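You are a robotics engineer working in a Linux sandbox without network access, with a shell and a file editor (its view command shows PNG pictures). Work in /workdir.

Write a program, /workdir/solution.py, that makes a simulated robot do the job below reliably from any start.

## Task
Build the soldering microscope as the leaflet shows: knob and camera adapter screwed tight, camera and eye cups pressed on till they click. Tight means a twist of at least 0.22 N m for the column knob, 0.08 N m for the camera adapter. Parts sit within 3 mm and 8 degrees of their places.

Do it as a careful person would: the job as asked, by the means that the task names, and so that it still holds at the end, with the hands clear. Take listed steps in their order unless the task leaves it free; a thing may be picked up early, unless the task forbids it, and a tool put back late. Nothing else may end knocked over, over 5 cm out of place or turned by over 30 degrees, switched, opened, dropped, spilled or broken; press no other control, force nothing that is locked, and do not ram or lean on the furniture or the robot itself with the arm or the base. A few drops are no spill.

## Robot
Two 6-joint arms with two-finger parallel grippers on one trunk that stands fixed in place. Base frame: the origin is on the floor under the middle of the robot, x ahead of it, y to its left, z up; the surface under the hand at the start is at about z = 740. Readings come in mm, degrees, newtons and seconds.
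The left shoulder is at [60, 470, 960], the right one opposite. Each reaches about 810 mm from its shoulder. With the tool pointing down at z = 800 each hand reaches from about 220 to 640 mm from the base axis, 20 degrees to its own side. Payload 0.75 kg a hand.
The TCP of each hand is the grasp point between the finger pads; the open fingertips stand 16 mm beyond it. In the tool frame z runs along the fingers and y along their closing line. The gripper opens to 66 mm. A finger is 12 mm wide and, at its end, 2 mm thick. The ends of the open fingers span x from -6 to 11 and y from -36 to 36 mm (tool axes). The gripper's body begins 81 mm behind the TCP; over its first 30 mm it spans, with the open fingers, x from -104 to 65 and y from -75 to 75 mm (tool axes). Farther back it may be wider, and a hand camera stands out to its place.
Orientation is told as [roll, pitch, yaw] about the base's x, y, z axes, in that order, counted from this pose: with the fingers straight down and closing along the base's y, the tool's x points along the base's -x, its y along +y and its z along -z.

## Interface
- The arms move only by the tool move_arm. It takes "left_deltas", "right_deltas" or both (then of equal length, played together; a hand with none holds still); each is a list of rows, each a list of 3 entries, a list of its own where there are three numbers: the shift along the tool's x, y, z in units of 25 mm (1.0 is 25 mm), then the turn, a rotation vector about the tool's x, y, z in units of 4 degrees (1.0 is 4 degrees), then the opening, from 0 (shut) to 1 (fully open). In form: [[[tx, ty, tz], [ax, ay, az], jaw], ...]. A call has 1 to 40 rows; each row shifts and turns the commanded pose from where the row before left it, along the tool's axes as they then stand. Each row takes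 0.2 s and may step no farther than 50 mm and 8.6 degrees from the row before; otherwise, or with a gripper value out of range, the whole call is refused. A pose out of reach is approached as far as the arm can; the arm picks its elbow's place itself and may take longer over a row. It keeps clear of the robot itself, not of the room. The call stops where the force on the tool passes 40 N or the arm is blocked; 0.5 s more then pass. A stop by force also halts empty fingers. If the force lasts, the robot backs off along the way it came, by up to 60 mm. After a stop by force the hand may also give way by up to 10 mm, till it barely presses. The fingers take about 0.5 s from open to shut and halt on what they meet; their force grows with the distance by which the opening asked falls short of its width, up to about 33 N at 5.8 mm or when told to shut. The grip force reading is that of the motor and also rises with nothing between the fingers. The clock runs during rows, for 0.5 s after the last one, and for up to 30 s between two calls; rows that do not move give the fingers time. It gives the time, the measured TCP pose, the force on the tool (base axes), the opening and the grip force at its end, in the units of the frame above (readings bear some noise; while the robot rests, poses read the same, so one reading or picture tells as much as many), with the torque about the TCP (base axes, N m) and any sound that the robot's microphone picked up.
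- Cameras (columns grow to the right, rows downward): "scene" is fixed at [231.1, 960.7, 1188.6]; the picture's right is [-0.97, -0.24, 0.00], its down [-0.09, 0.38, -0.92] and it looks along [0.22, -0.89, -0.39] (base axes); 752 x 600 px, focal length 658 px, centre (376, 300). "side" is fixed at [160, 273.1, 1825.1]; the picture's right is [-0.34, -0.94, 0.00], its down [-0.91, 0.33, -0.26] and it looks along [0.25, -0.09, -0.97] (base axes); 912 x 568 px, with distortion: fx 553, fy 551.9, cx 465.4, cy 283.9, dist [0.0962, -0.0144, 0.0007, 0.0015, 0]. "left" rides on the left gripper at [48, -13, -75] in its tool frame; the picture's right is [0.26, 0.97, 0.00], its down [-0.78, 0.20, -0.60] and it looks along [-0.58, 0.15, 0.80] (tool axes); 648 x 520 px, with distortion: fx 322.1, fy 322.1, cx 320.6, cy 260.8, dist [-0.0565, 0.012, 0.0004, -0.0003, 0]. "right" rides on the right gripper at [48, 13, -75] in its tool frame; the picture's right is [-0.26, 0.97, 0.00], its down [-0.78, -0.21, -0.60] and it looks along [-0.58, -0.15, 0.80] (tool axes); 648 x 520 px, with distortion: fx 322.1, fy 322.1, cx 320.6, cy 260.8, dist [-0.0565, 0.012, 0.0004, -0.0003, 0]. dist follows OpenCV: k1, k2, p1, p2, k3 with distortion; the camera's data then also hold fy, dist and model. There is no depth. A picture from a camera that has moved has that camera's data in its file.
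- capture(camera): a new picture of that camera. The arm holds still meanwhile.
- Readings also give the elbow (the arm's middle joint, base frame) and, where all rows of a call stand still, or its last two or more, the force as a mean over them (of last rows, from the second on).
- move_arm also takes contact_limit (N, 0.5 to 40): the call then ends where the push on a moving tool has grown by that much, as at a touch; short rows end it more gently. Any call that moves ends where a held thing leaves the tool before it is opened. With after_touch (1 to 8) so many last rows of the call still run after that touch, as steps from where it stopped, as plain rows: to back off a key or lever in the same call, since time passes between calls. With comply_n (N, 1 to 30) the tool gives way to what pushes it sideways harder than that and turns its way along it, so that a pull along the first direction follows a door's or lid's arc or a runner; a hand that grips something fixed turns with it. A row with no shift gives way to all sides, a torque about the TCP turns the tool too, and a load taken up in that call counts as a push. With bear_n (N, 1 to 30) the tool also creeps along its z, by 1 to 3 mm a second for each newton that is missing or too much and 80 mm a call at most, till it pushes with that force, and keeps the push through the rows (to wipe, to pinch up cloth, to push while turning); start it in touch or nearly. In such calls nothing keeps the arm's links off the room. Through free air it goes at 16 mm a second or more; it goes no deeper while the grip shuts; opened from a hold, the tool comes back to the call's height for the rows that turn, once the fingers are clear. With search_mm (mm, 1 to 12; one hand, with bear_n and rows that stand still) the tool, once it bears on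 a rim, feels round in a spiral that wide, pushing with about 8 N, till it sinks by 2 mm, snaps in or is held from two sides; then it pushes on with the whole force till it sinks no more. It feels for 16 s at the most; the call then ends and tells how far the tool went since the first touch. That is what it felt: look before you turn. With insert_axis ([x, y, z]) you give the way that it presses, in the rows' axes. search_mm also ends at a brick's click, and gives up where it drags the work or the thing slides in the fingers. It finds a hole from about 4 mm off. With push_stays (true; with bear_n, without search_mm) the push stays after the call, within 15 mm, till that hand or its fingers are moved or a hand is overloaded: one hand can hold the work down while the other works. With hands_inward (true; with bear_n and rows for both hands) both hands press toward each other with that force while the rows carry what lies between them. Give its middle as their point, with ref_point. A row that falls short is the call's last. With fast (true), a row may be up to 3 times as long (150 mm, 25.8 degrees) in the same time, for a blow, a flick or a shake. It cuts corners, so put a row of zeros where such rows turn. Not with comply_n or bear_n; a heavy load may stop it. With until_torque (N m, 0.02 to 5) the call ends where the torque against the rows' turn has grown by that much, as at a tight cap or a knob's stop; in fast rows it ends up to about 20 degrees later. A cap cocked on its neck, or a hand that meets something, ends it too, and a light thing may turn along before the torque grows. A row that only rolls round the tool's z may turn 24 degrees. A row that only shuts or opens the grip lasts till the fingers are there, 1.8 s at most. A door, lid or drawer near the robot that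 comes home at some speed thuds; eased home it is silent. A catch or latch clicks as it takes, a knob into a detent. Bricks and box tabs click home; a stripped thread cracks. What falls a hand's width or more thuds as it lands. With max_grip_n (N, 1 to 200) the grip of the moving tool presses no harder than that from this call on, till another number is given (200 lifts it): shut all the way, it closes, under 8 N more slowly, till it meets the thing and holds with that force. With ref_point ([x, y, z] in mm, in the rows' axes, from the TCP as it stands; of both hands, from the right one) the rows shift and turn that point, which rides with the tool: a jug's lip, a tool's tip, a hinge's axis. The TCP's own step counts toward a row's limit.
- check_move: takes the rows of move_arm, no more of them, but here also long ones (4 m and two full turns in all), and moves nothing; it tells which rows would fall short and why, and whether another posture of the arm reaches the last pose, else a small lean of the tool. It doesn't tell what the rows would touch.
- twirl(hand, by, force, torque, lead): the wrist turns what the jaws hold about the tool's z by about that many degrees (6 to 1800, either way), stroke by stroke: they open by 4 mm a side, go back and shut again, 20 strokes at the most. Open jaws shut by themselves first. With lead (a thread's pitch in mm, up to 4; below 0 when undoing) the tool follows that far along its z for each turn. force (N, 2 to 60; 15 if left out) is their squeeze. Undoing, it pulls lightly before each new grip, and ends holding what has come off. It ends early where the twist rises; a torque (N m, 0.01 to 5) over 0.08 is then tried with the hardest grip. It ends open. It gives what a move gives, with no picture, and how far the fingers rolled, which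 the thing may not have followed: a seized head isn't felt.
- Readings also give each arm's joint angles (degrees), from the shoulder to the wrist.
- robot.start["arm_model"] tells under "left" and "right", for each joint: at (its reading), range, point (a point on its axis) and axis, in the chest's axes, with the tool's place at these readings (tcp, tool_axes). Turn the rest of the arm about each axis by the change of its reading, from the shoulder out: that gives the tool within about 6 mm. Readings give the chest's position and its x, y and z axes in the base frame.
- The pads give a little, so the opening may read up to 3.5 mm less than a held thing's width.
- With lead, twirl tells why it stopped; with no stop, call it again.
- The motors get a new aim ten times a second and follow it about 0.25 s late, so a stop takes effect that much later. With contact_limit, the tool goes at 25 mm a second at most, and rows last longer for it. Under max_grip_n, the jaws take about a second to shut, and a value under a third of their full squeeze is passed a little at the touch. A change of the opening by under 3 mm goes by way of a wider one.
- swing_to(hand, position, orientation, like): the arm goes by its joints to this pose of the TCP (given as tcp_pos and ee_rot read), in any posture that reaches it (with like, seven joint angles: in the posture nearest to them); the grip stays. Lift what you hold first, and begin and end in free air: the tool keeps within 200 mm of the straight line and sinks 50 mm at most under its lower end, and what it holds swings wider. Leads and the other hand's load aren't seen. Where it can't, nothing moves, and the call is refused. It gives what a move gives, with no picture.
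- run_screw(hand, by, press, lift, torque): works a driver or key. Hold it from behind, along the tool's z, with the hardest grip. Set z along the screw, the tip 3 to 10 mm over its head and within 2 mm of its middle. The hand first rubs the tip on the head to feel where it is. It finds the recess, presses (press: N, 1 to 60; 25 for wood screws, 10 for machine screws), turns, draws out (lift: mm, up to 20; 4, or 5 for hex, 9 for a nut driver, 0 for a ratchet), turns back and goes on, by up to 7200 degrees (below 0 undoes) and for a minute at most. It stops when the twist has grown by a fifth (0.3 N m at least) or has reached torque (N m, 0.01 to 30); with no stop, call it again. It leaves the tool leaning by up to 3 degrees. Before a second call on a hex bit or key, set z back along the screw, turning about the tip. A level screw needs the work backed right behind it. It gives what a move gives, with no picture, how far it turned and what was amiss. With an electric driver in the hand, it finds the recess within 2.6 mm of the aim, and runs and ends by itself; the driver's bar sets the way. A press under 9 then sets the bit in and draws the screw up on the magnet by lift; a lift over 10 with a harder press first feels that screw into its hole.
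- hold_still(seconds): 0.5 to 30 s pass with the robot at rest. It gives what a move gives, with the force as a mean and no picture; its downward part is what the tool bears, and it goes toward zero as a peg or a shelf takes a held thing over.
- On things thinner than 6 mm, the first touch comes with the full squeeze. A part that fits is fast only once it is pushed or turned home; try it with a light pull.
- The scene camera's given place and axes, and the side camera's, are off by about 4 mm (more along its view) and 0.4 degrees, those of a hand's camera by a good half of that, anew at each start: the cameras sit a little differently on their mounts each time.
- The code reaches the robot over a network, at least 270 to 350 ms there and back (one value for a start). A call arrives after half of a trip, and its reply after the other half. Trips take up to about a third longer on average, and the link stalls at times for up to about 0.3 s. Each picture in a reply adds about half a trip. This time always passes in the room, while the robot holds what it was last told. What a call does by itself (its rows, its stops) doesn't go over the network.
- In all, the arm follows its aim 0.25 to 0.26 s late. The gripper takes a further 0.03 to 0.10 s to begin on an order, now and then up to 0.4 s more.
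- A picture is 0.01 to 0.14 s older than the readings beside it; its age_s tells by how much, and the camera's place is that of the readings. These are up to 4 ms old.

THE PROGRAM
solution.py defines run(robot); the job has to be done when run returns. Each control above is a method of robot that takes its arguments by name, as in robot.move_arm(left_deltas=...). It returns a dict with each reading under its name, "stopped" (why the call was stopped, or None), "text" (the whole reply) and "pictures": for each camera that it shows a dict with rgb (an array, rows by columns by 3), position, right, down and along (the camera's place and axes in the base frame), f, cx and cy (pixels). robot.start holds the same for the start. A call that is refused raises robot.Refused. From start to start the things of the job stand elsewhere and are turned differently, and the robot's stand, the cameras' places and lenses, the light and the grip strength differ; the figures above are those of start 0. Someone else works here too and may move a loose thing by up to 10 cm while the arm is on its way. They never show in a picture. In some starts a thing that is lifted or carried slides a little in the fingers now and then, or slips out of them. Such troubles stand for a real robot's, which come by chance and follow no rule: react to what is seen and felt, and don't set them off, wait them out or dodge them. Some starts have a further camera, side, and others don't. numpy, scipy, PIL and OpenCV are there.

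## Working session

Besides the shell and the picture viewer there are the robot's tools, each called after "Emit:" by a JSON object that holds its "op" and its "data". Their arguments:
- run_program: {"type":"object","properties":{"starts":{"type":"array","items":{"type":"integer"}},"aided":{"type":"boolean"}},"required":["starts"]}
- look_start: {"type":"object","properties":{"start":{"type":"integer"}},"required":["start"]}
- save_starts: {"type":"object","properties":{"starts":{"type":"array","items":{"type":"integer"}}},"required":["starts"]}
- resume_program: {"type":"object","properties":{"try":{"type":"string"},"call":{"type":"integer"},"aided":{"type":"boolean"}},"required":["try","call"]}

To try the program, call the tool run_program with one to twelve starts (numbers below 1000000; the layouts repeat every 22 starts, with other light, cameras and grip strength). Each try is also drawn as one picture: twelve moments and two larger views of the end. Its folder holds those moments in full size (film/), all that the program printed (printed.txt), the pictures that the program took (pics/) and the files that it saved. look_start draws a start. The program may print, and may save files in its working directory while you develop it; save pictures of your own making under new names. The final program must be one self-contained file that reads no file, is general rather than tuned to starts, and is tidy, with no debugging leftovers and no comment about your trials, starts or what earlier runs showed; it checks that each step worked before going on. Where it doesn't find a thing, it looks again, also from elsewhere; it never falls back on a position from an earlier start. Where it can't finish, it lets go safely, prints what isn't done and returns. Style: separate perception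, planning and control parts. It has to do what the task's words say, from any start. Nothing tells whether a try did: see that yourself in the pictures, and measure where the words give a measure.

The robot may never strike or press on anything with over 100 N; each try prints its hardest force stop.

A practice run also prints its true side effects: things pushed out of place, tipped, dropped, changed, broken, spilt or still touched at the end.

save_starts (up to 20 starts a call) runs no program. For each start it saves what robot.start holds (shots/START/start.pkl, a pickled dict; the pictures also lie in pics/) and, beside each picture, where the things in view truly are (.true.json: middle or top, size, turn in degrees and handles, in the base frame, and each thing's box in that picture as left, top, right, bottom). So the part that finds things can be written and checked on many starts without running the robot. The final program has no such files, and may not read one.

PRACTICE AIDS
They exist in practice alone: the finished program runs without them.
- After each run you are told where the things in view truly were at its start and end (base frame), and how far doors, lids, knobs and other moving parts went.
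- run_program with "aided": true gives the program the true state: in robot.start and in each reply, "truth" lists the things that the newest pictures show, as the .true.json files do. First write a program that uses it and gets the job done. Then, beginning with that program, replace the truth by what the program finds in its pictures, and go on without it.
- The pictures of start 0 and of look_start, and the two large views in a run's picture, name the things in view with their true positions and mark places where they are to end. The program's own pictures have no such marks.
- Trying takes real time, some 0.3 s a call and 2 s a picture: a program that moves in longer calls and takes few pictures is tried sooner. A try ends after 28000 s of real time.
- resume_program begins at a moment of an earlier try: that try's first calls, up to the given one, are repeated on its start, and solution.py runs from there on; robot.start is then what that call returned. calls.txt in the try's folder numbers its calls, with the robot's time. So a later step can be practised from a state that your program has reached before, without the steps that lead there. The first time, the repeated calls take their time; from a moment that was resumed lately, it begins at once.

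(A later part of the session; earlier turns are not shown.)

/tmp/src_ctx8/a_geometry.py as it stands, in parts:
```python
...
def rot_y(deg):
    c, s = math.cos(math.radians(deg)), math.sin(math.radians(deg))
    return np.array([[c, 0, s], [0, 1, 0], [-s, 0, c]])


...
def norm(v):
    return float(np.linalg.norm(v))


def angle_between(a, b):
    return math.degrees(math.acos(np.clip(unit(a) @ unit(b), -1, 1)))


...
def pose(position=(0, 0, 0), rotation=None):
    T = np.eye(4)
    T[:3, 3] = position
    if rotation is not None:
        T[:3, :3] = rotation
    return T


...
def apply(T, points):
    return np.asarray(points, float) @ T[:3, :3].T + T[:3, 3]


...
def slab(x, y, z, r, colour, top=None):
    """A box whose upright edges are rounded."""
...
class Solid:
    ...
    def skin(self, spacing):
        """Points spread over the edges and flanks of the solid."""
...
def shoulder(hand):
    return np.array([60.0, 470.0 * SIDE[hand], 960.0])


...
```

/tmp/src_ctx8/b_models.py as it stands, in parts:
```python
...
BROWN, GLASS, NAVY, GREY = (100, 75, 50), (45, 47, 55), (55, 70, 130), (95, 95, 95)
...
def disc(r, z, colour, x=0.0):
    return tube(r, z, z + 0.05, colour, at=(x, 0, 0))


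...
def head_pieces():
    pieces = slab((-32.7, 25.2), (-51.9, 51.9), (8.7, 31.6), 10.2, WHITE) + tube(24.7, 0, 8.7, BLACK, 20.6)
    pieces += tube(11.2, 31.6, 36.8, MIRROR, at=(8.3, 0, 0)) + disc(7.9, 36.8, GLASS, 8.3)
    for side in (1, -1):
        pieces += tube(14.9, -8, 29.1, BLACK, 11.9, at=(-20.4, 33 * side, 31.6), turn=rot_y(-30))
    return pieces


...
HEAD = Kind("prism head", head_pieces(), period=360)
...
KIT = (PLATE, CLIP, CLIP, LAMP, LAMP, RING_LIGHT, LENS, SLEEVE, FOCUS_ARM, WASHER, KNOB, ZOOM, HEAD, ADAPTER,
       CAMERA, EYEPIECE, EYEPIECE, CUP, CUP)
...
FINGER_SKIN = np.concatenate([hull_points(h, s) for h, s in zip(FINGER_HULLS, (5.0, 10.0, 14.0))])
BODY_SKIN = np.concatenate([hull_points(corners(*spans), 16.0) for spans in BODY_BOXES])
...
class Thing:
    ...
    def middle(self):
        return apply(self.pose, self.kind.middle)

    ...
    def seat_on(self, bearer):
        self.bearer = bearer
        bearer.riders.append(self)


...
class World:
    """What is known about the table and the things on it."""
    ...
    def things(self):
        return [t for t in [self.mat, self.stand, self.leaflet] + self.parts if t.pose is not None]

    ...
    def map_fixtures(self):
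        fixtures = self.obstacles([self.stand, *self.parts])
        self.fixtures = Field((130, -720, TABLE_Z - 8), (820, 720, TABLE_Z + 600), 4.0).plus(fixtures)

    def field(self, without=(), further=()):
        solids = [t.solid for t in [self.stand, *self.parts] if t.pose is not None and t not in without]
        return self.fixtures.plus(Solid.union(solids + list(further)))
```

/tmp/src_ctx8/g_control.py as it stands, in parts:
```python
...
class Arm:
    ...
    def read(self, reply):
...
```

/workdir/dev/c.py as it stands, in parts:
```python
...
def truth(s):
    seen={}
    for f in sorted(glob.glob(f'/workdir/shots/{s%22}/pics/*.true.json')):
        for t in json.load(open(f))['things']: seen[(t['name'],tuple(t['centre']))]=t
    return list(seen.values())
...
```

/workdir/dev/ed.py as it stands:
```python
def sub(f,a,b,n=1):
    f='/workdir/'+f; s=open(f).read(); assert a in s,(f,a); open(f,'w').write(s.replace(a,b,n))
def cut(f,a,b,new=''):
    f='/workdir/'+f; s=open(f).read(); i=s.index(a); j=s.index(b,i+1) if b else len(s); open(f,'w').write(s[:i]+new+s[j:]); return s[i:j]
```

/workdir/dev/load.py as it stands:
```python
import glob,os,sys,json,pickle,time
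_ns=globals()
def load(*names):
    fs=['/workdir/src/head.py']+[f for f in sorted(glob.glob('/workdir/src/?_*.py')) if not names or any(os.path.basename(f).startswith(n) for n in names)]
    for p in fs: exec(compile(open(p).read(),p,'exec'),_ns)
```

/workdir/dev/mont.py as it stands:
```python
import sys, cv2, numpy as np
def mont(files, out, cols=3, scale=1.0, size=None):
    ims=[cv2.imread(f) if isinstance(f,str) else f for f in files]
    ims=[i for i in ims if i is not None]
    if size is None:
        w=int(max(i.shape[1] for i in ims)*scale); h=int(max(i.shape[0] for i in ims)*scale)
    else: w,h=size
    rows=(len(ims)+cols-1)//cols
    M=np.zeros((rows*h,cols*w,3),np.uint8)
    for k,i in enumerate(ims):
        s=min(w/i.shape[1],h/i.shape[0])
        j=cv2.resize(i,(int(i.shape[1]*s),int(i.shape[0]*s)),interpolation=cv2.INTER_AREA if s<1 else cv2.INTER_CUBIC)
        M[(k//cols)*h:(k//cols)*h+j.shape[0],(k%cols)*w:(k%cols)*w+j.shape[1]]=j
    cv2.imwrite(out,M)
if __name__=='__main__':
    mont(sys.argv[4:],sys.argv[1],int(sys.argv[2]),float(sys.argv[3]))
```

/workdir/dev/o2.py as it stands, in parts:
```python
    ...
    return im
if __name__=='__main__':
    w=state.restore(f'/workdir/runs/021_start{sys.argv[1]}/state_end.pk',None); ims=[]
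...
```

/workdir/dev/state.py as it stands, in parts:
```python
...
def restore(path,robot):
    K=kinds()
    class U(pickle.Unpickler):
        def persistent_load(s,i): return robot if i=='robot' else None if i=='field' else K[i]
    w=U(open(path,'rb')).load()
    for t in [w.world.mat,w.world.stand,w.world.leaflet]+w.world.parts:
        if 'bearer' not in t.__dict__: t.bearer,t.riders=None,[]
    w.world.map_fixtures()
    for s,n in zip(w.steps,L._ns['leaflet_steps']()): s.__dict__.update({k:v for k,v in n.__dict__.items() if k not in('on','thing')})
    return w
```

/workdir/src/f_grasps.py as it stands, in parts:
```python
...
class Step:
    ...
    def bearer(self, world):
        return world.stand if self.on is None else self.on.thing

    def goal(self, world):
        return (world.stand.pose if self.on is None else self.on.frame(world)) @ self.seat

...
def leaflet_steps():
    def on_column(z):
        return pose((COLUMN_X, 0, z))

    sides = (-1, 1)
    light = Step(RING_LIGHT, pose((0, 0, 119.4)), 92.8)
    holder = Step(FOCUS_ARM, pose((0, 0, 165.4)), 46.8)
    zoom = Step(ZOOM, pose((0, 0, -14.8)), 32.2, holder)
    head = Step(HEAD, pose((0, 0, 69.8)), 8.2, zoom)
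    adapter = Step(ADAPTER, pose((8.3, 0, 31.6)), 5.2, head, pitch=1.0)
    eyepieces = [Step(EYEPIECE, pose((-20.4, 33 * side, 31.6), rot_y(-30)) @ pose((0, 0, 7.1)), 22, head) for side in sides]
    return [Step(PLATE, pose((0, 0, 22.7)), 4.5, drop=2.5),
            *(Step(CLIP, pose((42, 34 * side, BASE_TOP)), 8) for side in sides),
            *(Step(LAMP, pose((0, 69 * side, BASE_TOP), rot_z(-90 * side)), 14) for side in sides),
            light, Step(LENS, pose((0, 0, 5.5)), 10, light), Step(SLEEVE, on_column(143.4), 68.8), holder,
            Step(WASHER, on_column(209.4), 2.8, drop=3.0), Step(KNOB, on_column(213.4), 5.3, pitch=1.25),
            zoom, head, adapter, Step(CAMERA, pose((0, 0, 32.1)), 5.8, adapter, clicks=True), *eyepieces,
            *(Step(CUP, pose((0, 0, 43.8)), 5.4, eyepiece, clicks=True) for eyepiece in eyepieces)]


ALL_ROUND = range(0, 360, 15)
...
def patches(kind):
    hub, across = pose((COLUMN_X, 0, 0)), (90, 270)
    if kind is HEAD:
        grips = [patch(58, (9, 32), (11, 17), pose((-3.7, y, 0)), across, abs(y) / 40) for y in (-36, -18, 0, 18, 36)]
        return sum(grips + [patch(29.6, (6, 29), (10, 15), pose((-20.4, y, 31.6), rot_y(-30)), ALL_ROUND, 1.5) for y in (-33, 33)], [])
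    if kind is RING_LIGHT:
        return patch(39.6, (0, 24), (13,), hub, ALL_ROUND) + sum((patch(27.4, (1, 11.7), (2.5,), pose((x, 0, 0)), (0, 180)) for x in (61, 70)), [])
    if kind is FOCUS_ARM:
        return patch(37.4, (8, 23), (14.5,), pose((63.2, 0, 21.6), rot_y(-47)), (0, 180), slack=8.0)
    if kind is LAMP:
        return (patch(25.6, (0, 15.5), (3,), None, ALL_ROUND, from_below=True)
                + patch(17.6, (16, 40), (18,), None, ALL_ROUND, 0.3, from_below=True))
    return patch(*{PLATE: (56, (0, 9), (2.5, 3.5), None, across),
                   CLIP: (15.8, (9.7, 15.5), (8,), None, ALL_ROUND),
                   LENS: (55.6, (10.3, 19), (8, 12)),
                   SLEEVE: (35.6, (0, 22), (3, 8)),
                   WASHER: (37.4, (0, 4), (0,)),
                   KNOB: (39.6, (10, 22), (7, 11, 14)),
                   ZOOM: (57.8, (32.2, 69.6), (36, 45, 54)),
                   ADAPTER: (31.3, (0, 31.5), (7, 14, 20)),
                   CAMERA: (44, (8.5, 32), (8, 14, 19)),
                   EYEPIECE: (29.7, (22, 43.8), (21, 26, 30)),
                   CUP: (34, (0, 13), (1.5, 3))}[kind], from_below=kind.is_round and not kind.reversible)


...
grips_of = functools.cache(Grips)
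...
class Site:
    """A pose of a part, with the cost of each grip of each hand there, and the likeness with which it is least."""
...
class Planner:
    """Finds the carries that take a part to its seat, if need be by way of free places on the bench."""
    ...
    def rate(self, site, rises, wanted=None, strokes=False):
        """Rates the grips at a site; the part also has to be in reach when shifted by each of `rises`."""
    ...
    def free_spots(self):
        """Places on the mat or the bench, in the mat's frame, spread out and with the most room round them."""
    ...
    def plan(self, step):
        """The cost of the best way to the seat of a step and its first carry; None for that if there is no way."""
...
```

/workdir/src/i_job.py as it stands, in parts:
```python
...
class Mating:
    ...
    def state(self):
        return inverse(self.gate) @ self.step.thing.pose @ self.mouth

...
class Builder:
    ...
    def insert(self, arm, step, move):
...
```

View /workdir/view/a.png

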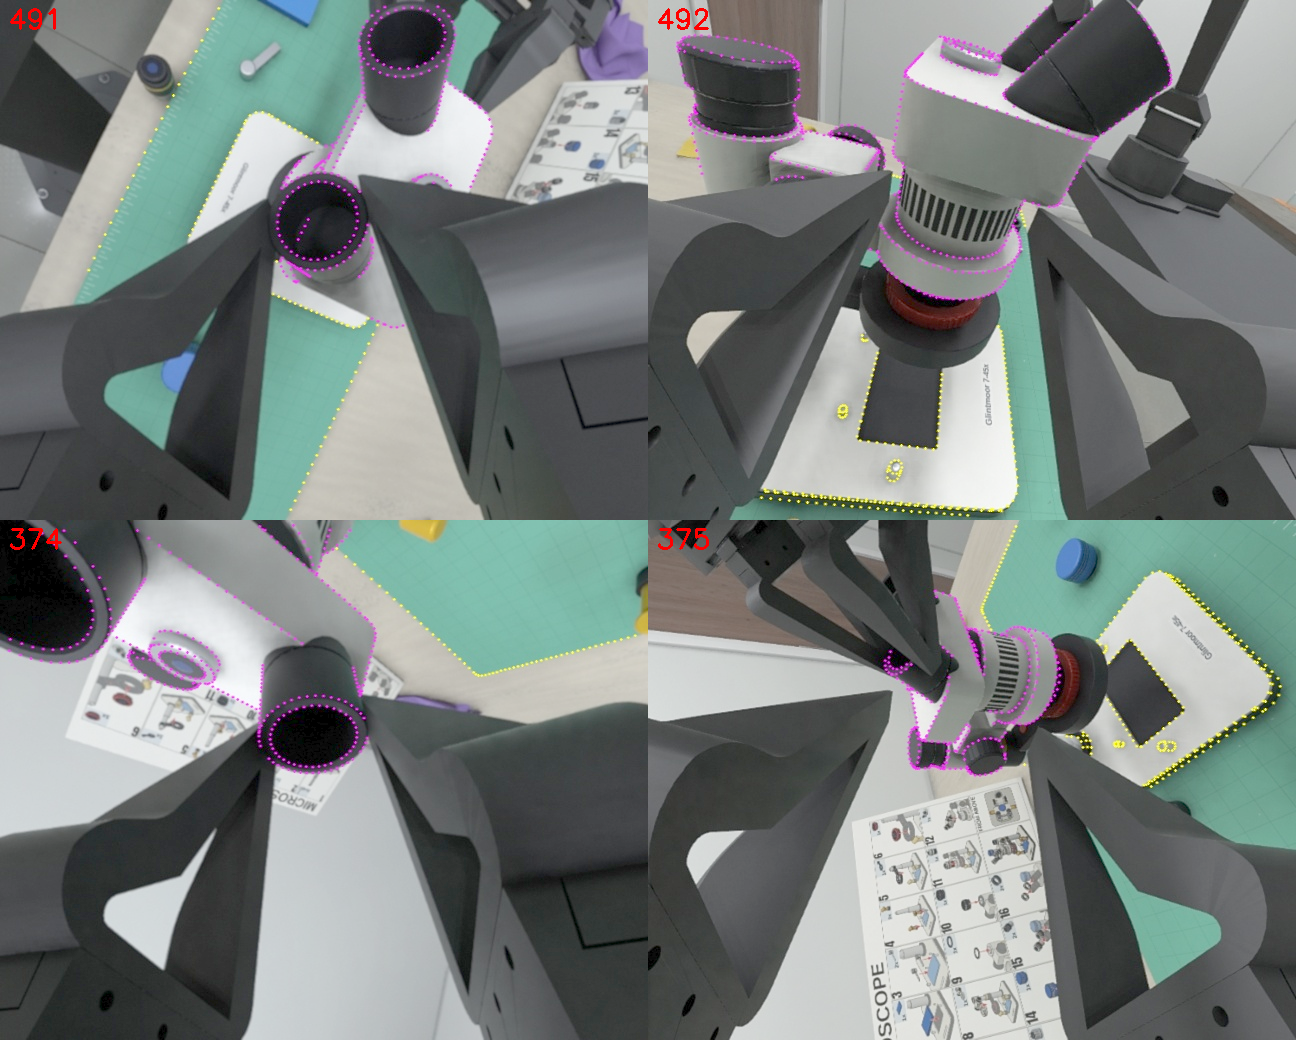

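```bash
cd /workdir && python - <<'EOF'
import sys; sys.path.insert(0,'dev')
from ed import *
sub('src/b_models.py','slab((-32.7, 25.2), (-51.9, 51.9)','slab((-29, 29), (-51.9, 51.9)')
sub('src/b_models.py','at=(8.3, 0, 0)) + disc(7.9, 36.8, GLASS, 8.3)','at=(12, 0, 0)) + disc(7.9, 36.8, GLASS, 12)')
sub('src/b_models.py','at=(-20.4, 33 * side, 31.6), turn=rot_y(-30))','at=(-16.7, 33 * side, 31.6), turn=rot_y(-30))')
sub('src/f_grasps.py','pose((8.3, 0, 31.6))','pose((12, 0, 31.6))')
sub('src/f_grasps.py','pose((-20.4, 33 * side, 31.6)','pose((-16.7, 33 * side, 31.6)')
sub('src/f_grasps.py','pose((-3.7, y, 0))','pose((0, y, 0))')
sub('src/f_grasps.py','pose((-20.4, y, 31.6), rot_y(-30)), ALL_ROUND, 1.5)','pose((-16.7, y, 31.6), rot_y(-30)), ALL_ROUND, 4.0)')
EOF
cat > dev/g1.py <<'EOF'
from c import *
import time,resource
def worlds():
    out={int(f.split('world')[-1][:-4]):f for f in glob.glob('/workdir/dev/world[0-9]*.pkl')}
    for f in sorted(glob.glob('/workdir/runs/*/state_stock.pk')): out[int(f.split('_start')[1].split('/')[0])%22]=f
    return out
def loadworld(s):
    f=worlds()[s]
    if f.endswith('.pk'):
        b=state.restore(f,None); return b.world,{h:a.calibration for h,a in b.arms.items()}
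    poses,clutter,cal=pickle.load(open(f,'rb')); w=World(); w.clutter=clutter
    for t,p in zip([w.mat,w.stand,w.leaflet]+w.parts,poses): t.pose=p
    w.map_fixtures()
    return w,cal
def lean(T): return angle_between(T[:3,2],-UP)
if __name__=='__main__':
  if '-g' in sys.argv:
    for k in dict.fromkeys(KIT):
        t0=time.time(); g=grips_of(k); print(k.name,len(patches(k)),len(g),round(time.time()-t0,1),end=' | ')
    print(len(FINGER_SKIN),len(BODY_SKIN))
  for s in [int(a) for a in sys.argv[1:] if a.isdigit()] or sorted(worlds())[('-odd' in sys.argv)::1+('-odd' in sys.argv or '-even' in sys.argv)]:
    w,cal=loadworld(s); print('==',s,w.stand.pose[:3,3].round(),[t.kind.name for t in w.parts if t.pose is None] or ''); T0=time.time(); total=0
    for st in leaflet_steps():
        t0=time.time(); out=''; ths=[t for t in w.parts if t.kind is st.kind and not t.seated]; th=ths[0]; P0=None
        for n in range(5):
            opts=[(*Planner(w,cal,t).plan(st),t) for t in ths if t.pose is not None]
            c,m,th=min(opts,key=lambda o:o[0],default=(99,None,th))
            if m is None: out+=' NONE '+str([(t.middle.round(),t.pose[2,2].round(1)) for t in ths if t.pose is not None]); break
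            a,b=th.pose@m.grip,m.goal@m.grip; total+=1
            out+=f' [{c:.1f} {m.hand[0]} {lean(a):.0f}>{lean(b):.0f} w{m.width:.0f}'+('' if m.is_final else f' @{b[0,3]:.0f},{b[1,3]:.0f}')+']'
            th.pose=m.goal
            if m.is_final: break
        th.pose=st.goal(w); th.seat_on(st.bearer(w)); st.thing=th
        if '-v' in sys.argv or n>1 or c>4.5 or (st.kind is HEAD and m.width<40): print(f'  {st.kind.name:15s}{time.time()-t0:4.1f}s',out)
    print('  carries',total,'time',round(time.time()-T0),'MB',resource.getrusage(0).ru_maxrss//1024)
EOF
cd dev; (python g1.py -odd > /tmp/g_odd.txt 2>&1 &) ; python g1.py -even > /tmp/g_even.txt 2>&1; sleep 20; cat /tmp/g_even.txt /tmp/g_odd.txt
```

```text
== 0 [504.  40. 740.] 
  stage clip      7.1s  NONE [(array([328., 296., 755.]), np.float64(-1.0))]
  column knob     2.4s  [5.1 l 50>50 w40]
  prism head      9.0s  [11.9 r 38>38 w30 @515,-165] [4.5 r 64>64 w30]
  camera adapter  1.6s  [5.3 r 50>50 w31]
  carries 19 time 42 MB 129
== 2 [504. -58. 740.] 
  spot lamp       8.5s  NONE [(array([676., 127., 772.]), np.float64(1.0))]
  ring light      2.6s  [14.5 l 20>20 w27 @396,158] [9.5 r 50>50 w40 @667,-525] [2.2 r 50>50 w40]
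  prism head      1.7s  [4.4 r 22>22 w30]
  carries 21 time 36 MB 150
== 7 [450.  41. 740.] 
  column knob     1.6s  [4.8 r 60>60 w40]
  prism head      2.4s  [7.0 r 42>42 w30]
  carries 20 time 19 MB 150
== 9 [454. -11. 740.] 
  prism head      1.9s  [4.4 r 46>46 w30]
  carries 19 time 15 MB 150
== 12 [400. -11. 740.] 
Traceback (most recent call last):
  File "/workdir/dev/g1.py", line 26, in <module>
    opts=[(*Planner(w,cal,t).plan(st),t) for t in ths if t.pose is not None]
            ~~~~~~~~~~~~~~~~~~~~~^^^^
  File "/workdir/src/f_grasps.py", line 241, in plan
    for failed in self.thing.shunned:
                  ^^^^^^^^^^^^^^^^^^
AttributeError: 'Thing' object has no attribute 'shunned'
```

```bash
cd /workdir/dev && python - <<'EOF'
s=open('state.py').read()
s=s.replace("t.bearer,t.riders=None,[]","t.bearer,t.riders,t.shunned=None,[],[]")
open('state.py','w').write(s)
EOF
cat /tmp/g_odd.txt; sleep 45;  (python g1.py -odd > /tmp/g_odd.txt 2>&1 &) ; python g1.py 12 16 21 > /tmp/g_even.txt 2>&1; sleep 100; cat /tmp/g_even.txt /tmp/g_odd.txt
```

```text
== 12 [400. -11. 740.] 
  prism head      2.8s  [4.4 r 51>51 w30]
  eye cup         0.9s  NONE [(array([580., -60., 747.]), np.float64(1.0))]
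  carries 18 time 17 MB 129
== 16 [551.  39. 740.] 
  spot lamp      11.8s  NONE [(array([ 694., -395.,  754.]), np.float64(0.1)), (array([782., 449., 751.]), np.float64(-0.1))]
  spot lamp       6.9s  NONE [(array([782., 449., 751.]), np.float64(-0.1))]
  ring light      0.6s  [4.9 l 60>60 w40]
  column washer   0.5s  NONE [(array([ 420., -223.,  757.]), np.float64(1.0))]
  column knob     2.2s  [8.4 r 30>30 w40 @413,-80] [4.9 l 60>60 w40]
  prism head      4.5s  [12.6 r 22>22 w30 @556,-219] [5.1 r 64>64 w30]
  carries 22 time 39 MB 149
== 21 [ 551. -114.  740.] 
  stage plate     1.2s  NONE [(array([382., 193., 751.]), np.float64(1.0))]
  ring light      0.6s  NONE [(array([607., 101., 761.]), np.float64(1.0))]
  focus arm       1.0s  NONE [(array([653., 257., 770.]), np.float64(1.0))]
  prism head      4.0s  [7.9 r 0>0 w58 @556,-381] [4.4 r 46>46 w30]
  camera adapter  2.3s  NONE [(array([ 776., -307.,  760.]), np.float64(1.0))]
  carries 18 time 23 MB 149
== 1 [503.  40. 740.] 
  prism head      2.5s  [7.0 r 42>42 w30]
  camera adapter  1.0s  [5.8 r 60>60 w31]
  carries 23 time 21 MB 129
== 3 [ 551. -115.  740.] 
  stage plate     1.5s  NONE [(array([461., 187., 754.]), np.float64(1.0))]
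  stage clip      5.3s  NONE [(array([371., 219., 745.]), np.float64(0.1))]
  ring light      1.4s  NONE [(array([654.,  92., 761.]), np.float64(1.0))]
  prism head      1.5s  [4.4 r 46>46 w30]
  carries 17 time 23 MB 142
== 8 [ 452. -211.  740.] 
  carries 22 time 12 MB 145
== 11 [ 452. -109.  740.] 
  spot lamp       7.2s  NONE [(array([ 657., -110.,  751.]), np.float64(-0.1))]
  camera adapter  2.2s  NONE [(array([ 634., -497.,  756.]), np.float64(-0.1))]
  carries 21 time 31 MB 151
== 13 [ 454. -109.  740.] 
  carries 22 time 9 MB 151
== 20 [506.  37. 740.] 
  stage clip      5.1s  NONE [(array([686., 316., 746.]), np.float64(0.2))]
  column washer   0.6s  NONE [(array([ 375., -225.,  757.]), np.float64(1.0))]
  prism head      3.0s  [5.3 r 55>55 w30]
  camera adapter  0.6s  [8.1 r 50>50 w31]
  carries 18 time 23 MB 151
```

```bash
cd /workdir && python - <<'EOF'
import sys; sys.path.insert(0,'dev')
from ed import *
sub('src/f_grasps.py','ALL_ROUND, 4.0) for y in (-33, 33)','ALL_ROUND, 2.0) for y in (-33, 33)')
EOF
cat > dev/g3.py <<'EOF'
from g1 import *
# g3.py layout:step ... why is there no plan
def upto(s,k):
    w,cal=loadworld(s); steps=leaflet_steps()
    for st in steps[:k]:
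        ths=[t for t in w.parts if t.kind is st.kind and not t.seated]; th=min(ths,key=lambda t:min(norm(t.middle-shoulder(h)) for h in HANDS)+300*(t.pose[2,2]<.9))
        th.pose=st.goal(w); th.seat_on(st.bearer(w)); st.thing=th
    return w,cal,steps[k]
class Empty:
    def coarse(s,p): return np.full(p.shape[:-1],25.)
    fine=coarse
if __name__=='__main__':
  for a in sys.argv[1:]:
    s,k=map(int,a.split(':')); w,cal,st=upto(s,k)
    for th in [t for t in w.parts if t.kind is st.kind and not t.seated]:
        P=Planner(w,cal,th); loose=[t for t in w.parts if not t.seated]
        print('==',a,th.kind.name,th.middle.round(),'axis',th.pose[:3,2],'r',[round(norm((th.middle-shoulder(h))[:2])) for h in HANDS],'grips',len(P.grips))
        for name,f in (('free',Empty()),('fixed',w.field(loose)),('all',P.field)):
            P.field=f; seat=st.goal(w)
            so=P.rate(Site(th.kind,th.pose),(0*UP,40*UP)); ta=P.rate(Site(th.kind,seat@pose(st.drop*UP)),(0*UP,(st.travel+25)*seat[:3,2]),strokes=st.pitch>0)
            print(f'   {name:6} source',np.isfinite(so.costs).sum(1),so.costs.min(1),'target',np.isfinite(ta.costs).sum(1),ta.costs.min(1),'both',np.isfinite(so.costs+ta.costs).sum(1))
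EOF
cd dev; python g3.py 0:2 3:2 20:2 2:3 16:3 11:4 12:18 16:9 20:9 21:0 3:0 21:5 3:5 21:8 21:13 11:13; python - <<'EOF'
from c import *
for k in dict.fromkeys(KIT): print(k.name,[np.round(-r[2],2) for r in k.rests], round(k.weight,2))
EOF
```

```text
== 0:2 stage clip [328. 296. 755.] axis [ 0.09  0.08 -0.99] r [320, 812] grips 294
   free   source [0 0] [inf inf] target [67 10] [0.27 1.57] both [0 0]
   fixed  source [0 0] [inf inf] target [45  3] [0.31 1.81] both [0 0]
   all    source [0 0] [inf inf] target [41  3] [0.34 1.81] both [0 0]
== 3:2 stage clip [371. 219. 745.] axis [-0.99 -0.08  0.07] r [399, 756] grips 294
   free   source [45  0] [0.27  inf] target [ 0 53] [ inf 0.27] both [0 0]
   fixed  source [0 0] [inf inf] target [ 0 36] [ inf 0.31] both [0 0]
   all    source [0 0] [inf inf] target [ 0 35] [ inf 0.31] both [0 0]
== 20:2 stage clip [686. 316. 746.] axis [0.98 0.08 0.15] r [645, 1004] grips 294
   free   source [0 0] [inf inf] target [65 10] [0.27 1.37] both [0 0]
   fixed  source [0 0] [inf inf] target [44  2] [0.31 1.39] both [0 0]
   all    source [0 0] [inf inf] target [42  2] [0.34 1.39] both [0 0]
== 2:3 spot lamp [676. 127. 772.] axis [-0.01  0.01  1.  ] r [705, 857] grips 1232
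   free   source [13  0] [1.32  inf] target [  0 260] [ inf 0.18] both [0 0]
   fixed  source [2 0] [3.15  inf] target [  0 168] [ inf 0.21] both [0 0]
   all    source [0 0] [inf inf] target [  0 158] [ inf 0.21] both [0 0]
== 2:3 spot lamp [ 693. -372.  773.] axis [-0.01 -0.    1.  ] r [1053, 641] grips 1232
   free   source [  0 105] [ inf 0.19] target [  0 260] [ inf 0.18] both [ 0 97]
   fixed  source [ 0 59] [ inf 0.24] target [  0 168] [ inf 0.21] both [ 0 49]
   all    source [ 0 39] [ inf 0.28] target [  0 158] [ inf 0.21] both [ 0 37]
== 16:3 spot lamp [ 694. -395.  754.] axis [ 0.38 -0.91  0.14] r [1073, 639] grips 1232
   free   source [ 0 63] [ inf 0.17] target [45 95] [0.35 0.19] both [0 0]
   fixed  source [0 0] [inf inf] target [13 43] [0.54 0.22] both [0 0]
   all    source [0 0] [inf inf] target [13 30] [0.54 0.24] both [0 0]
== 16:3 spot lamp [782. 449. 751.] axis [ 0.98 -0.15 -0.1 ] r [723, 1169] grips 1232
   free   source [40  0] [0.59  inf] target [45 95] [0.35 0.19] both [0 0]
   fixed  source [2 0] [2.49  inf] target [13 43] [0.54 0.22] both [0 0]
   all    source [0 0] [inf inf] target [13 30] [0.54 0.24] both [0 0]
== 11:4 spot lamp [ 657. -110.  751.] axis [ 0.99  0.11 -0.1 ] r [832, 697] grips 1232
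   free   source [ 0 55] [ inf 0.26] target [131 212] [0.19 0.19] both [0 0]
   fixed  source [0 0] [inf inf] target [69 94] [0.22 0.25] both [0 0]
   all    source [0 0] [inf inf] target [55 94] [0.25 0.25] both [0 0]
== 12:18 eye cup [ 648. -155.  747.] axis [-0.  0.  1.] r [859, 667] grips 40
   free   source [ 0 20] [ inf 0.23] target [40 36] [0.18 0.18] both [ 0 20]
   fixed  source [ 0 10] [ inf 0.29] target [40 36] [0.18 0.2 ] both [ 0 10]
   all    source [ 0 10] [ inf 0.29] target [40 36] [0.18 0.2 ] both [ 0 10]
== 16:9 column washer [ 420. -223.  757.] axis [-0.  0.  1.] r [781, 437] grips 20
   free   source [ 0 17] [ inf 0.32] target [10  2] [0.36 2.09] both [0 0]
   fixed  source [ 0 13] [ inf 0.46] target [7 0] [0.63  inf] both [0 0]
   all    source [ 0 13] [ inf 0.46] target [7 0] [0.63  inf] both [0 0]
== 20:9 column washer [ 375. -225.  757.] axis [-0.  0.  1.] r [763, 399] grips 20
   free   source [ 0 17] [ inf 0.32] target [12  8] [0.32 0.37] both [0 5]
   fixed  source [ 0 13] [ inf 0.46] target [9 5] [0.41 0.78] both [0 1]
   all    source [ 0 12] [ inf 0.46] target [9 5] [0.41 0.78] both [0 0]
== 21:0 stage plate [382. 193. 751.] axis [-0.26  0.01  0.97] r [425, 737] grips 80
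   free   source [60  0] [0.25  inf] target [ 0 52] [ inf 0.29] both [0 0]
   fixed  source [40  0] [0.82  inf] target [ 0 40] [inf 1.2] both [0 0]
   all    source [34  0] [0.82  inf] target [ 0 28] [ inf 1.22] both [0 0]
== 3:0 stage plate [461. 187. 754.] axis [0. 0. 1.] r [491, 770] grips 80
   free   source [64  0] [0.31  inf] target [ 0 60] [ inf 0.29] both [0 0]
   fixed  source [44  0] [0.35  inf] target [ 0 44] [inf 1.2] both [0 0]
   all    source [44  0] [0.35  inf] target [ 0 40] [inf 1.2] both [0 0]
== 21:5 ring light [607. 101. 761.] axis [ 0.01 -0.    1.  ] r [660, 791] grips 50
   free   source [2 0] [1.6 inf] target [0 7] [ inf 0.94] both [0 0]
   fixed  source [2 0] [1.61  inf] target [0 7] [ inf 0.94] both [0 0]
   all    source [1 0] [1.76  inf] target [0 7] [ inf 0.94] both [0 0]
== 3:5 ring light [654.  92. 761.] axis [0.01 0.   1.  ] r [704, 817] grips 50
   free   source [0 0] [inf inf] target [0 8] [ inf 0.89] both [0 0]
   fixed  source [0 0] [inf inf] target [0 8] [ inf 0.89] both [0 0]
   all    source [0 0] [inf inf] target [0 8] [ inf 0.89] both [0 0]
== 21:8 focus arm [653. 257. 770.] axis [-0.    0.01  1.  ] r [630, 938] grips 23
   free   source [10  0] [0.58  inf] target [ 0 10] [ inf 0.37] both [0 0]
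   fixed  source [9 0] [0.58  inf] target [ 0 10] [ inf 0.37] both [0 0]
   all    source [9 0] [0.58  inf] target [ 0 10] [ inf 0.37] both [0 0]
== 21:13 camera adapter [ 776. -307.  760.] axis [-0. -0.  1.] r [1057, 734] grips 120
   free   source [0 0] [inf inf] target [ 0 68] [ inf 0.78] both [0 0]
   fixed  source [0 0] [inf inf] target [0 7] [ inf 1.95] both [0 0]
   all    source [0 0] [inf inf] target [0 7] [ inf 1.95] both [0 0]
== 11:13 camera adapter [ 634. -497.  756.] axis [-0.99 -0.05 -0.09] r [1125, 574] grips 120
   free   source [ 0 51] [ inf 0.17] target [36 84] [3.6  0.17] both [ 0 51]
   fixed  source [ 0 15] [ inf 0.17] target [ 1 20] [7.55 0.37] both [0 0]
   all    source [ 0 15] [ inf 0.17] target [ 1 20] [7.55 0.37] both [0 0]
stage plate [array([-0., -0., -1.]), array([-1., -0., -0.])] 0.5
stage clip [array([-0., -0., -1.]), array([0., 0., 1.]), array([-0.07, -0.99, -0.1 ]), array([-0.07,  0.99, -0.1 ])] 0.03
spot lamp [array([-0., -0., -1.]), array([ 0.04, -1.  ,  0.08]), array([0.04, 1.  , 0.08]), array([-0.7 , -0.71, -0.02]), array([-0.7 ,  0.71, -0.02]), array([-1.  , -0.07, -0.03]), array([ 0.75,  0.64, -0.13]), array([ 0.75, -0.64, -0.13]), array([ 0.99, -0.08, -0.15])] 0.23
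ring light [array([-0., -0., -1.]), array([-0.07,  0.  ,  1.  ]), array([ 0.23,  0.97, -0.  ]), array([ 0.23, -0.97, -0.  ])] 0.87
guard lens [array([-0., -0., -1.]), array([0., 0., 1.])] 0.37
spacer sleeve [array([-0., -0., -1.]), array([-1., -0., -0.])] 0.1
focus arm [array([-0., -0., -1.]), array([-0.15, -0.  ,  0.99]), array([-0.,  1., -0.]), array([-0., -1., -0.]), array([0.66, 0.75, 0.  ]), array([ 0.66, -0.75,  0.  ])] 1.7
column washer [array([-0., -0., -1.]), array([-1., -0., -0.])] 0.02
column knob [array([-0., -0., -1.]), array([0., 0., 1.]), array([ 1., -0., -0.])] 0.28
zoom body [array([-0., -0., -1.]), array([ 1., -0., -0.]), array([0., 0., 1.]), array([ 0.62, -0.  ,  0.78])] 1.7
prism head [array([-0., -0., -1.]), array([ 0.55, -0.  ,  0.83]), array([-0.94, -0.  , -0.35]), array([ 1., -0., -0.]), array([-0.5 , -0.  ,  0.87]), array([-0.,  1., -0.]), array([-0., -1., -0.])] 2.56
camera adapter [array([-0., -0., -1.]), array([ 1., -0., -0.]), array([0., 0., 1.])] 0.25
camera [array([-0., -0., -1.]), array([0., 0., 1.]), array([ 1., -0., -0.])] 0.45
eyepiece [array([-0., -0., -1.]), array([ 1., -0., -0.]), array([0., 0., 1.])] 0.27
eye cup [array([-0., -0., -1.]), array([-1., -0., -0.])] 0.06
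```

```bash
cd /workdir/dev && python - <<'EOF'
from c import *
for s in range(22):
    T=truth(s); out=[]
    for t in T:
        c=np.array(t['centre']); r=[norm((c-shoulder(h))[:2]) for h in HANDS]
        if min(r)>655 or t.get('tilt',0)>25: out.append(f"{t['name'].split()[-1]}({c[0]:.0f},{c[1]:.0f},{c[2]:.0f}) r{min(r):.0f}"+(f" TILT{t['tilt']}" if t.get('tilt',0)>25 else ''))
    print(s,len(T),'; '.join(out))
print(T[0])
EOF
python - <<'EOF'
import pickle
for s in (0,5):
    st=pickle.load(open(f'/workdir/shots/{s}/start.pkl','rb')); print([(j['range']) for j in st['arm_model']['left']['joints']] if 'joints' in st['arm_model']['left'] else st['arm_model']['left'])
EOF
```

```text
0 16 body(693,-143,779) r712
1 16 body(632,-133,788) r664; eyepiece(531,-439,765) r472 TILT180
2 16 lamp(675,124,773) r706
3 16 clip(372,223,747) r398 TILT90; light(655,96,761) r703; body(688,-271,788) r659
4 16 lamp(715,-286,773) r680; light(629,128,761) r664; lens(723,-199,750) r716
5 16 lamp(679,-138,773) r702
6 16 clip(692,148,748) r709
7 16 
8 16 clip(612,-85,757) r673; eyepiece(486,-739,755) r504 TILT90
9 16 
10 16 body(689,-87,783) r736; eyepiece(690,-204,764) r684
11 16 lamp(657,-111,751) r697 TILT95; body(687,-311,769) r647 TILT90; adapter(639,-499,756) r580 TILT90
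12 16 adapter(447,-448,756) r388 TILT90
13 16 lens(717,-356,750) r667
14 16 
15 16 adapter(701,-282,759) r668
16 16 lamp(784,450,751) r724 TILT95; lamp(696,-395,755) r640 TILT82; body(696,-135,788) r719; adapter(544,-390,756) r491 TILT90
17 16 body(762,-324,779) r717; eyepiece(694,-246,764) r672
18 16 
19 16 lamp(586,24,782) r690
20 16 clip(684,318,747) r642 TILT90; adapter(762,-306,759) r721
21 16 light(610,105,761) r660; body(747,-238,779) r725; adapter(779,-303,759) r738
{'name': 'blue stage plate', 'centre': [385.0, 197.0, 753.0], 'size': [100.0, 56.0, 9.0], 'yaw': -103.0, 'tilt': 13, 'foot_top_z': [740.0, 765.0], 'box': [289, 300, 347, 343]}
{'at': [18.94, 13.14, 0.01, 80.68, -0.08, 87.56, 18.77], 'range': [[-175.0, 175.0], [-104.0, 70.0], [0.0, 0.0], [2.0, 178.0], [-175.0, 175.0], [-105.0, 126.0], [-175.0, 175.0]], 'point': [[60.0, 470.0, -48.0], [60.0, 470.0, 0.0], [60.0, 470.0, 0.0], [179.3, 429.0, 278.6], [368.1, 364.3, 265.3], [462.5, 331.9, 258.6], [460.1, 332.8, 153.9]], 'axis': [[0.0, 0.0, -1.0], [0.3246, 0.9459, 0.0], [0.0, 0.0, 0.0], [0.3246, 0.9459, 0.0], [-0.9438, 0.3239, 0.0666], [0.3247, 0.9458, 0.0014], [0.0222, -0.0091, 0.9997]], 'slides': [False, False, False, False, False, False, False], 'tcp': [458.1, 333.7, 59.0], 'tool_axes': [[-0.9998, 0.0022, 0.0215], [0.0024, 1.0, 0.009], [-0.0214, 0.0091, -0.9997]]}
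{'at': [50.7, 10.52, 0.0, 77.88, 0.0, 92.82, 50.53], 'range': [[-175.0, 175.0], [-104.0, 70.0], [0.0, 0.0], [2.0, 178.0], [-175.0, 175.0], [-105.0, 126.0], [-175.0, 175.0]], 'point': [[60.0, 470.0, -48.0], [60.0, 470.0, 0.0], [60.0, 470.0, 0.0], [131.8, 382.3, 284.1], [258.4, 227.6, 289.7], [321.7, 150.3, 292.4], [320.3, 152.0, 187.7]], 'axis': [[0.0, 0.0, -1.0], [0.7738, 0.6334, 0.0], [0.0, 0.0, 0.0], [0.7738, 0.6334, 0.0], [-0.6332, 0.7735, -0.0279], [0.7738, 0.6334, -0.0001], [0.0136, -0.0165, 0.9998]], 'slides': [False, False, False, False, False, False, False], 'tcp': [319.1, 153.5, 92.7], 'tool_axes': [[-0.9999, 0.0021, 0.0128], [0.0023, 0.9999, 0.0165], [-0.0128, 0.0165, -0.9998]]}
```

```bash
cd /workdir/dev && cat > g4.py <<'EOF'
from g3 import *
def draw(w,marks=(),S=.75):
    im=np.full((int(720*S),int(1500*S),3),255,np.uint8)
    P=lambda p:(int((750-p[1])*S),int((900-p[0])*S))
    for h in HANDS:
        for r,c in((600,(200,200,200)),(700,(120,120,255))): cv2.circle(im,P(shoulder(h)),int(r*S),c,1)
    for t in w.things():
        for p in apply(t.pose,t.kind.skin): cv2.circle(im,P(p),1,(0,150,0) if t.kind is MAT else (0,0,0) if t.seated or t.kind in(STAND,LEAFLET) else (200,80,0),-1)
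        if t in w.parts and not t.seated: cv2.putText(im,t.kind.name.split()[-1],P(t.middle),0,.4,(0,0,200),1)
    for c in w.clutter:
        for p in c.skin(8.): cv2.circle(im,P(p),1,(200,0,200),-1)
    for p in marks: cv2.circle(im,P(p),4,(0,200,255),-1)
    return im
if __name__=='__main__':
    ims=[]
    for a in sys.argv[1:]:
        s,k=map(int,a.split(':')); w,cal,st=upto(s,k); th=[t for t in w.parts if t.kind is st.kind and not t.seated][0]
        ims.append(draw(w,apply(w.mat.pose,Planner(w,cal,th).free_spots()))); cv2.putText(ims[-1],a,(10,25),0,.8,(0,0,0),2)
    cv2.imwrite('/workdir/view/a.png',np.concatenate(ims))
EOF
python g4.py 3:0 21:0 16:3
```

```text
(no output)
```

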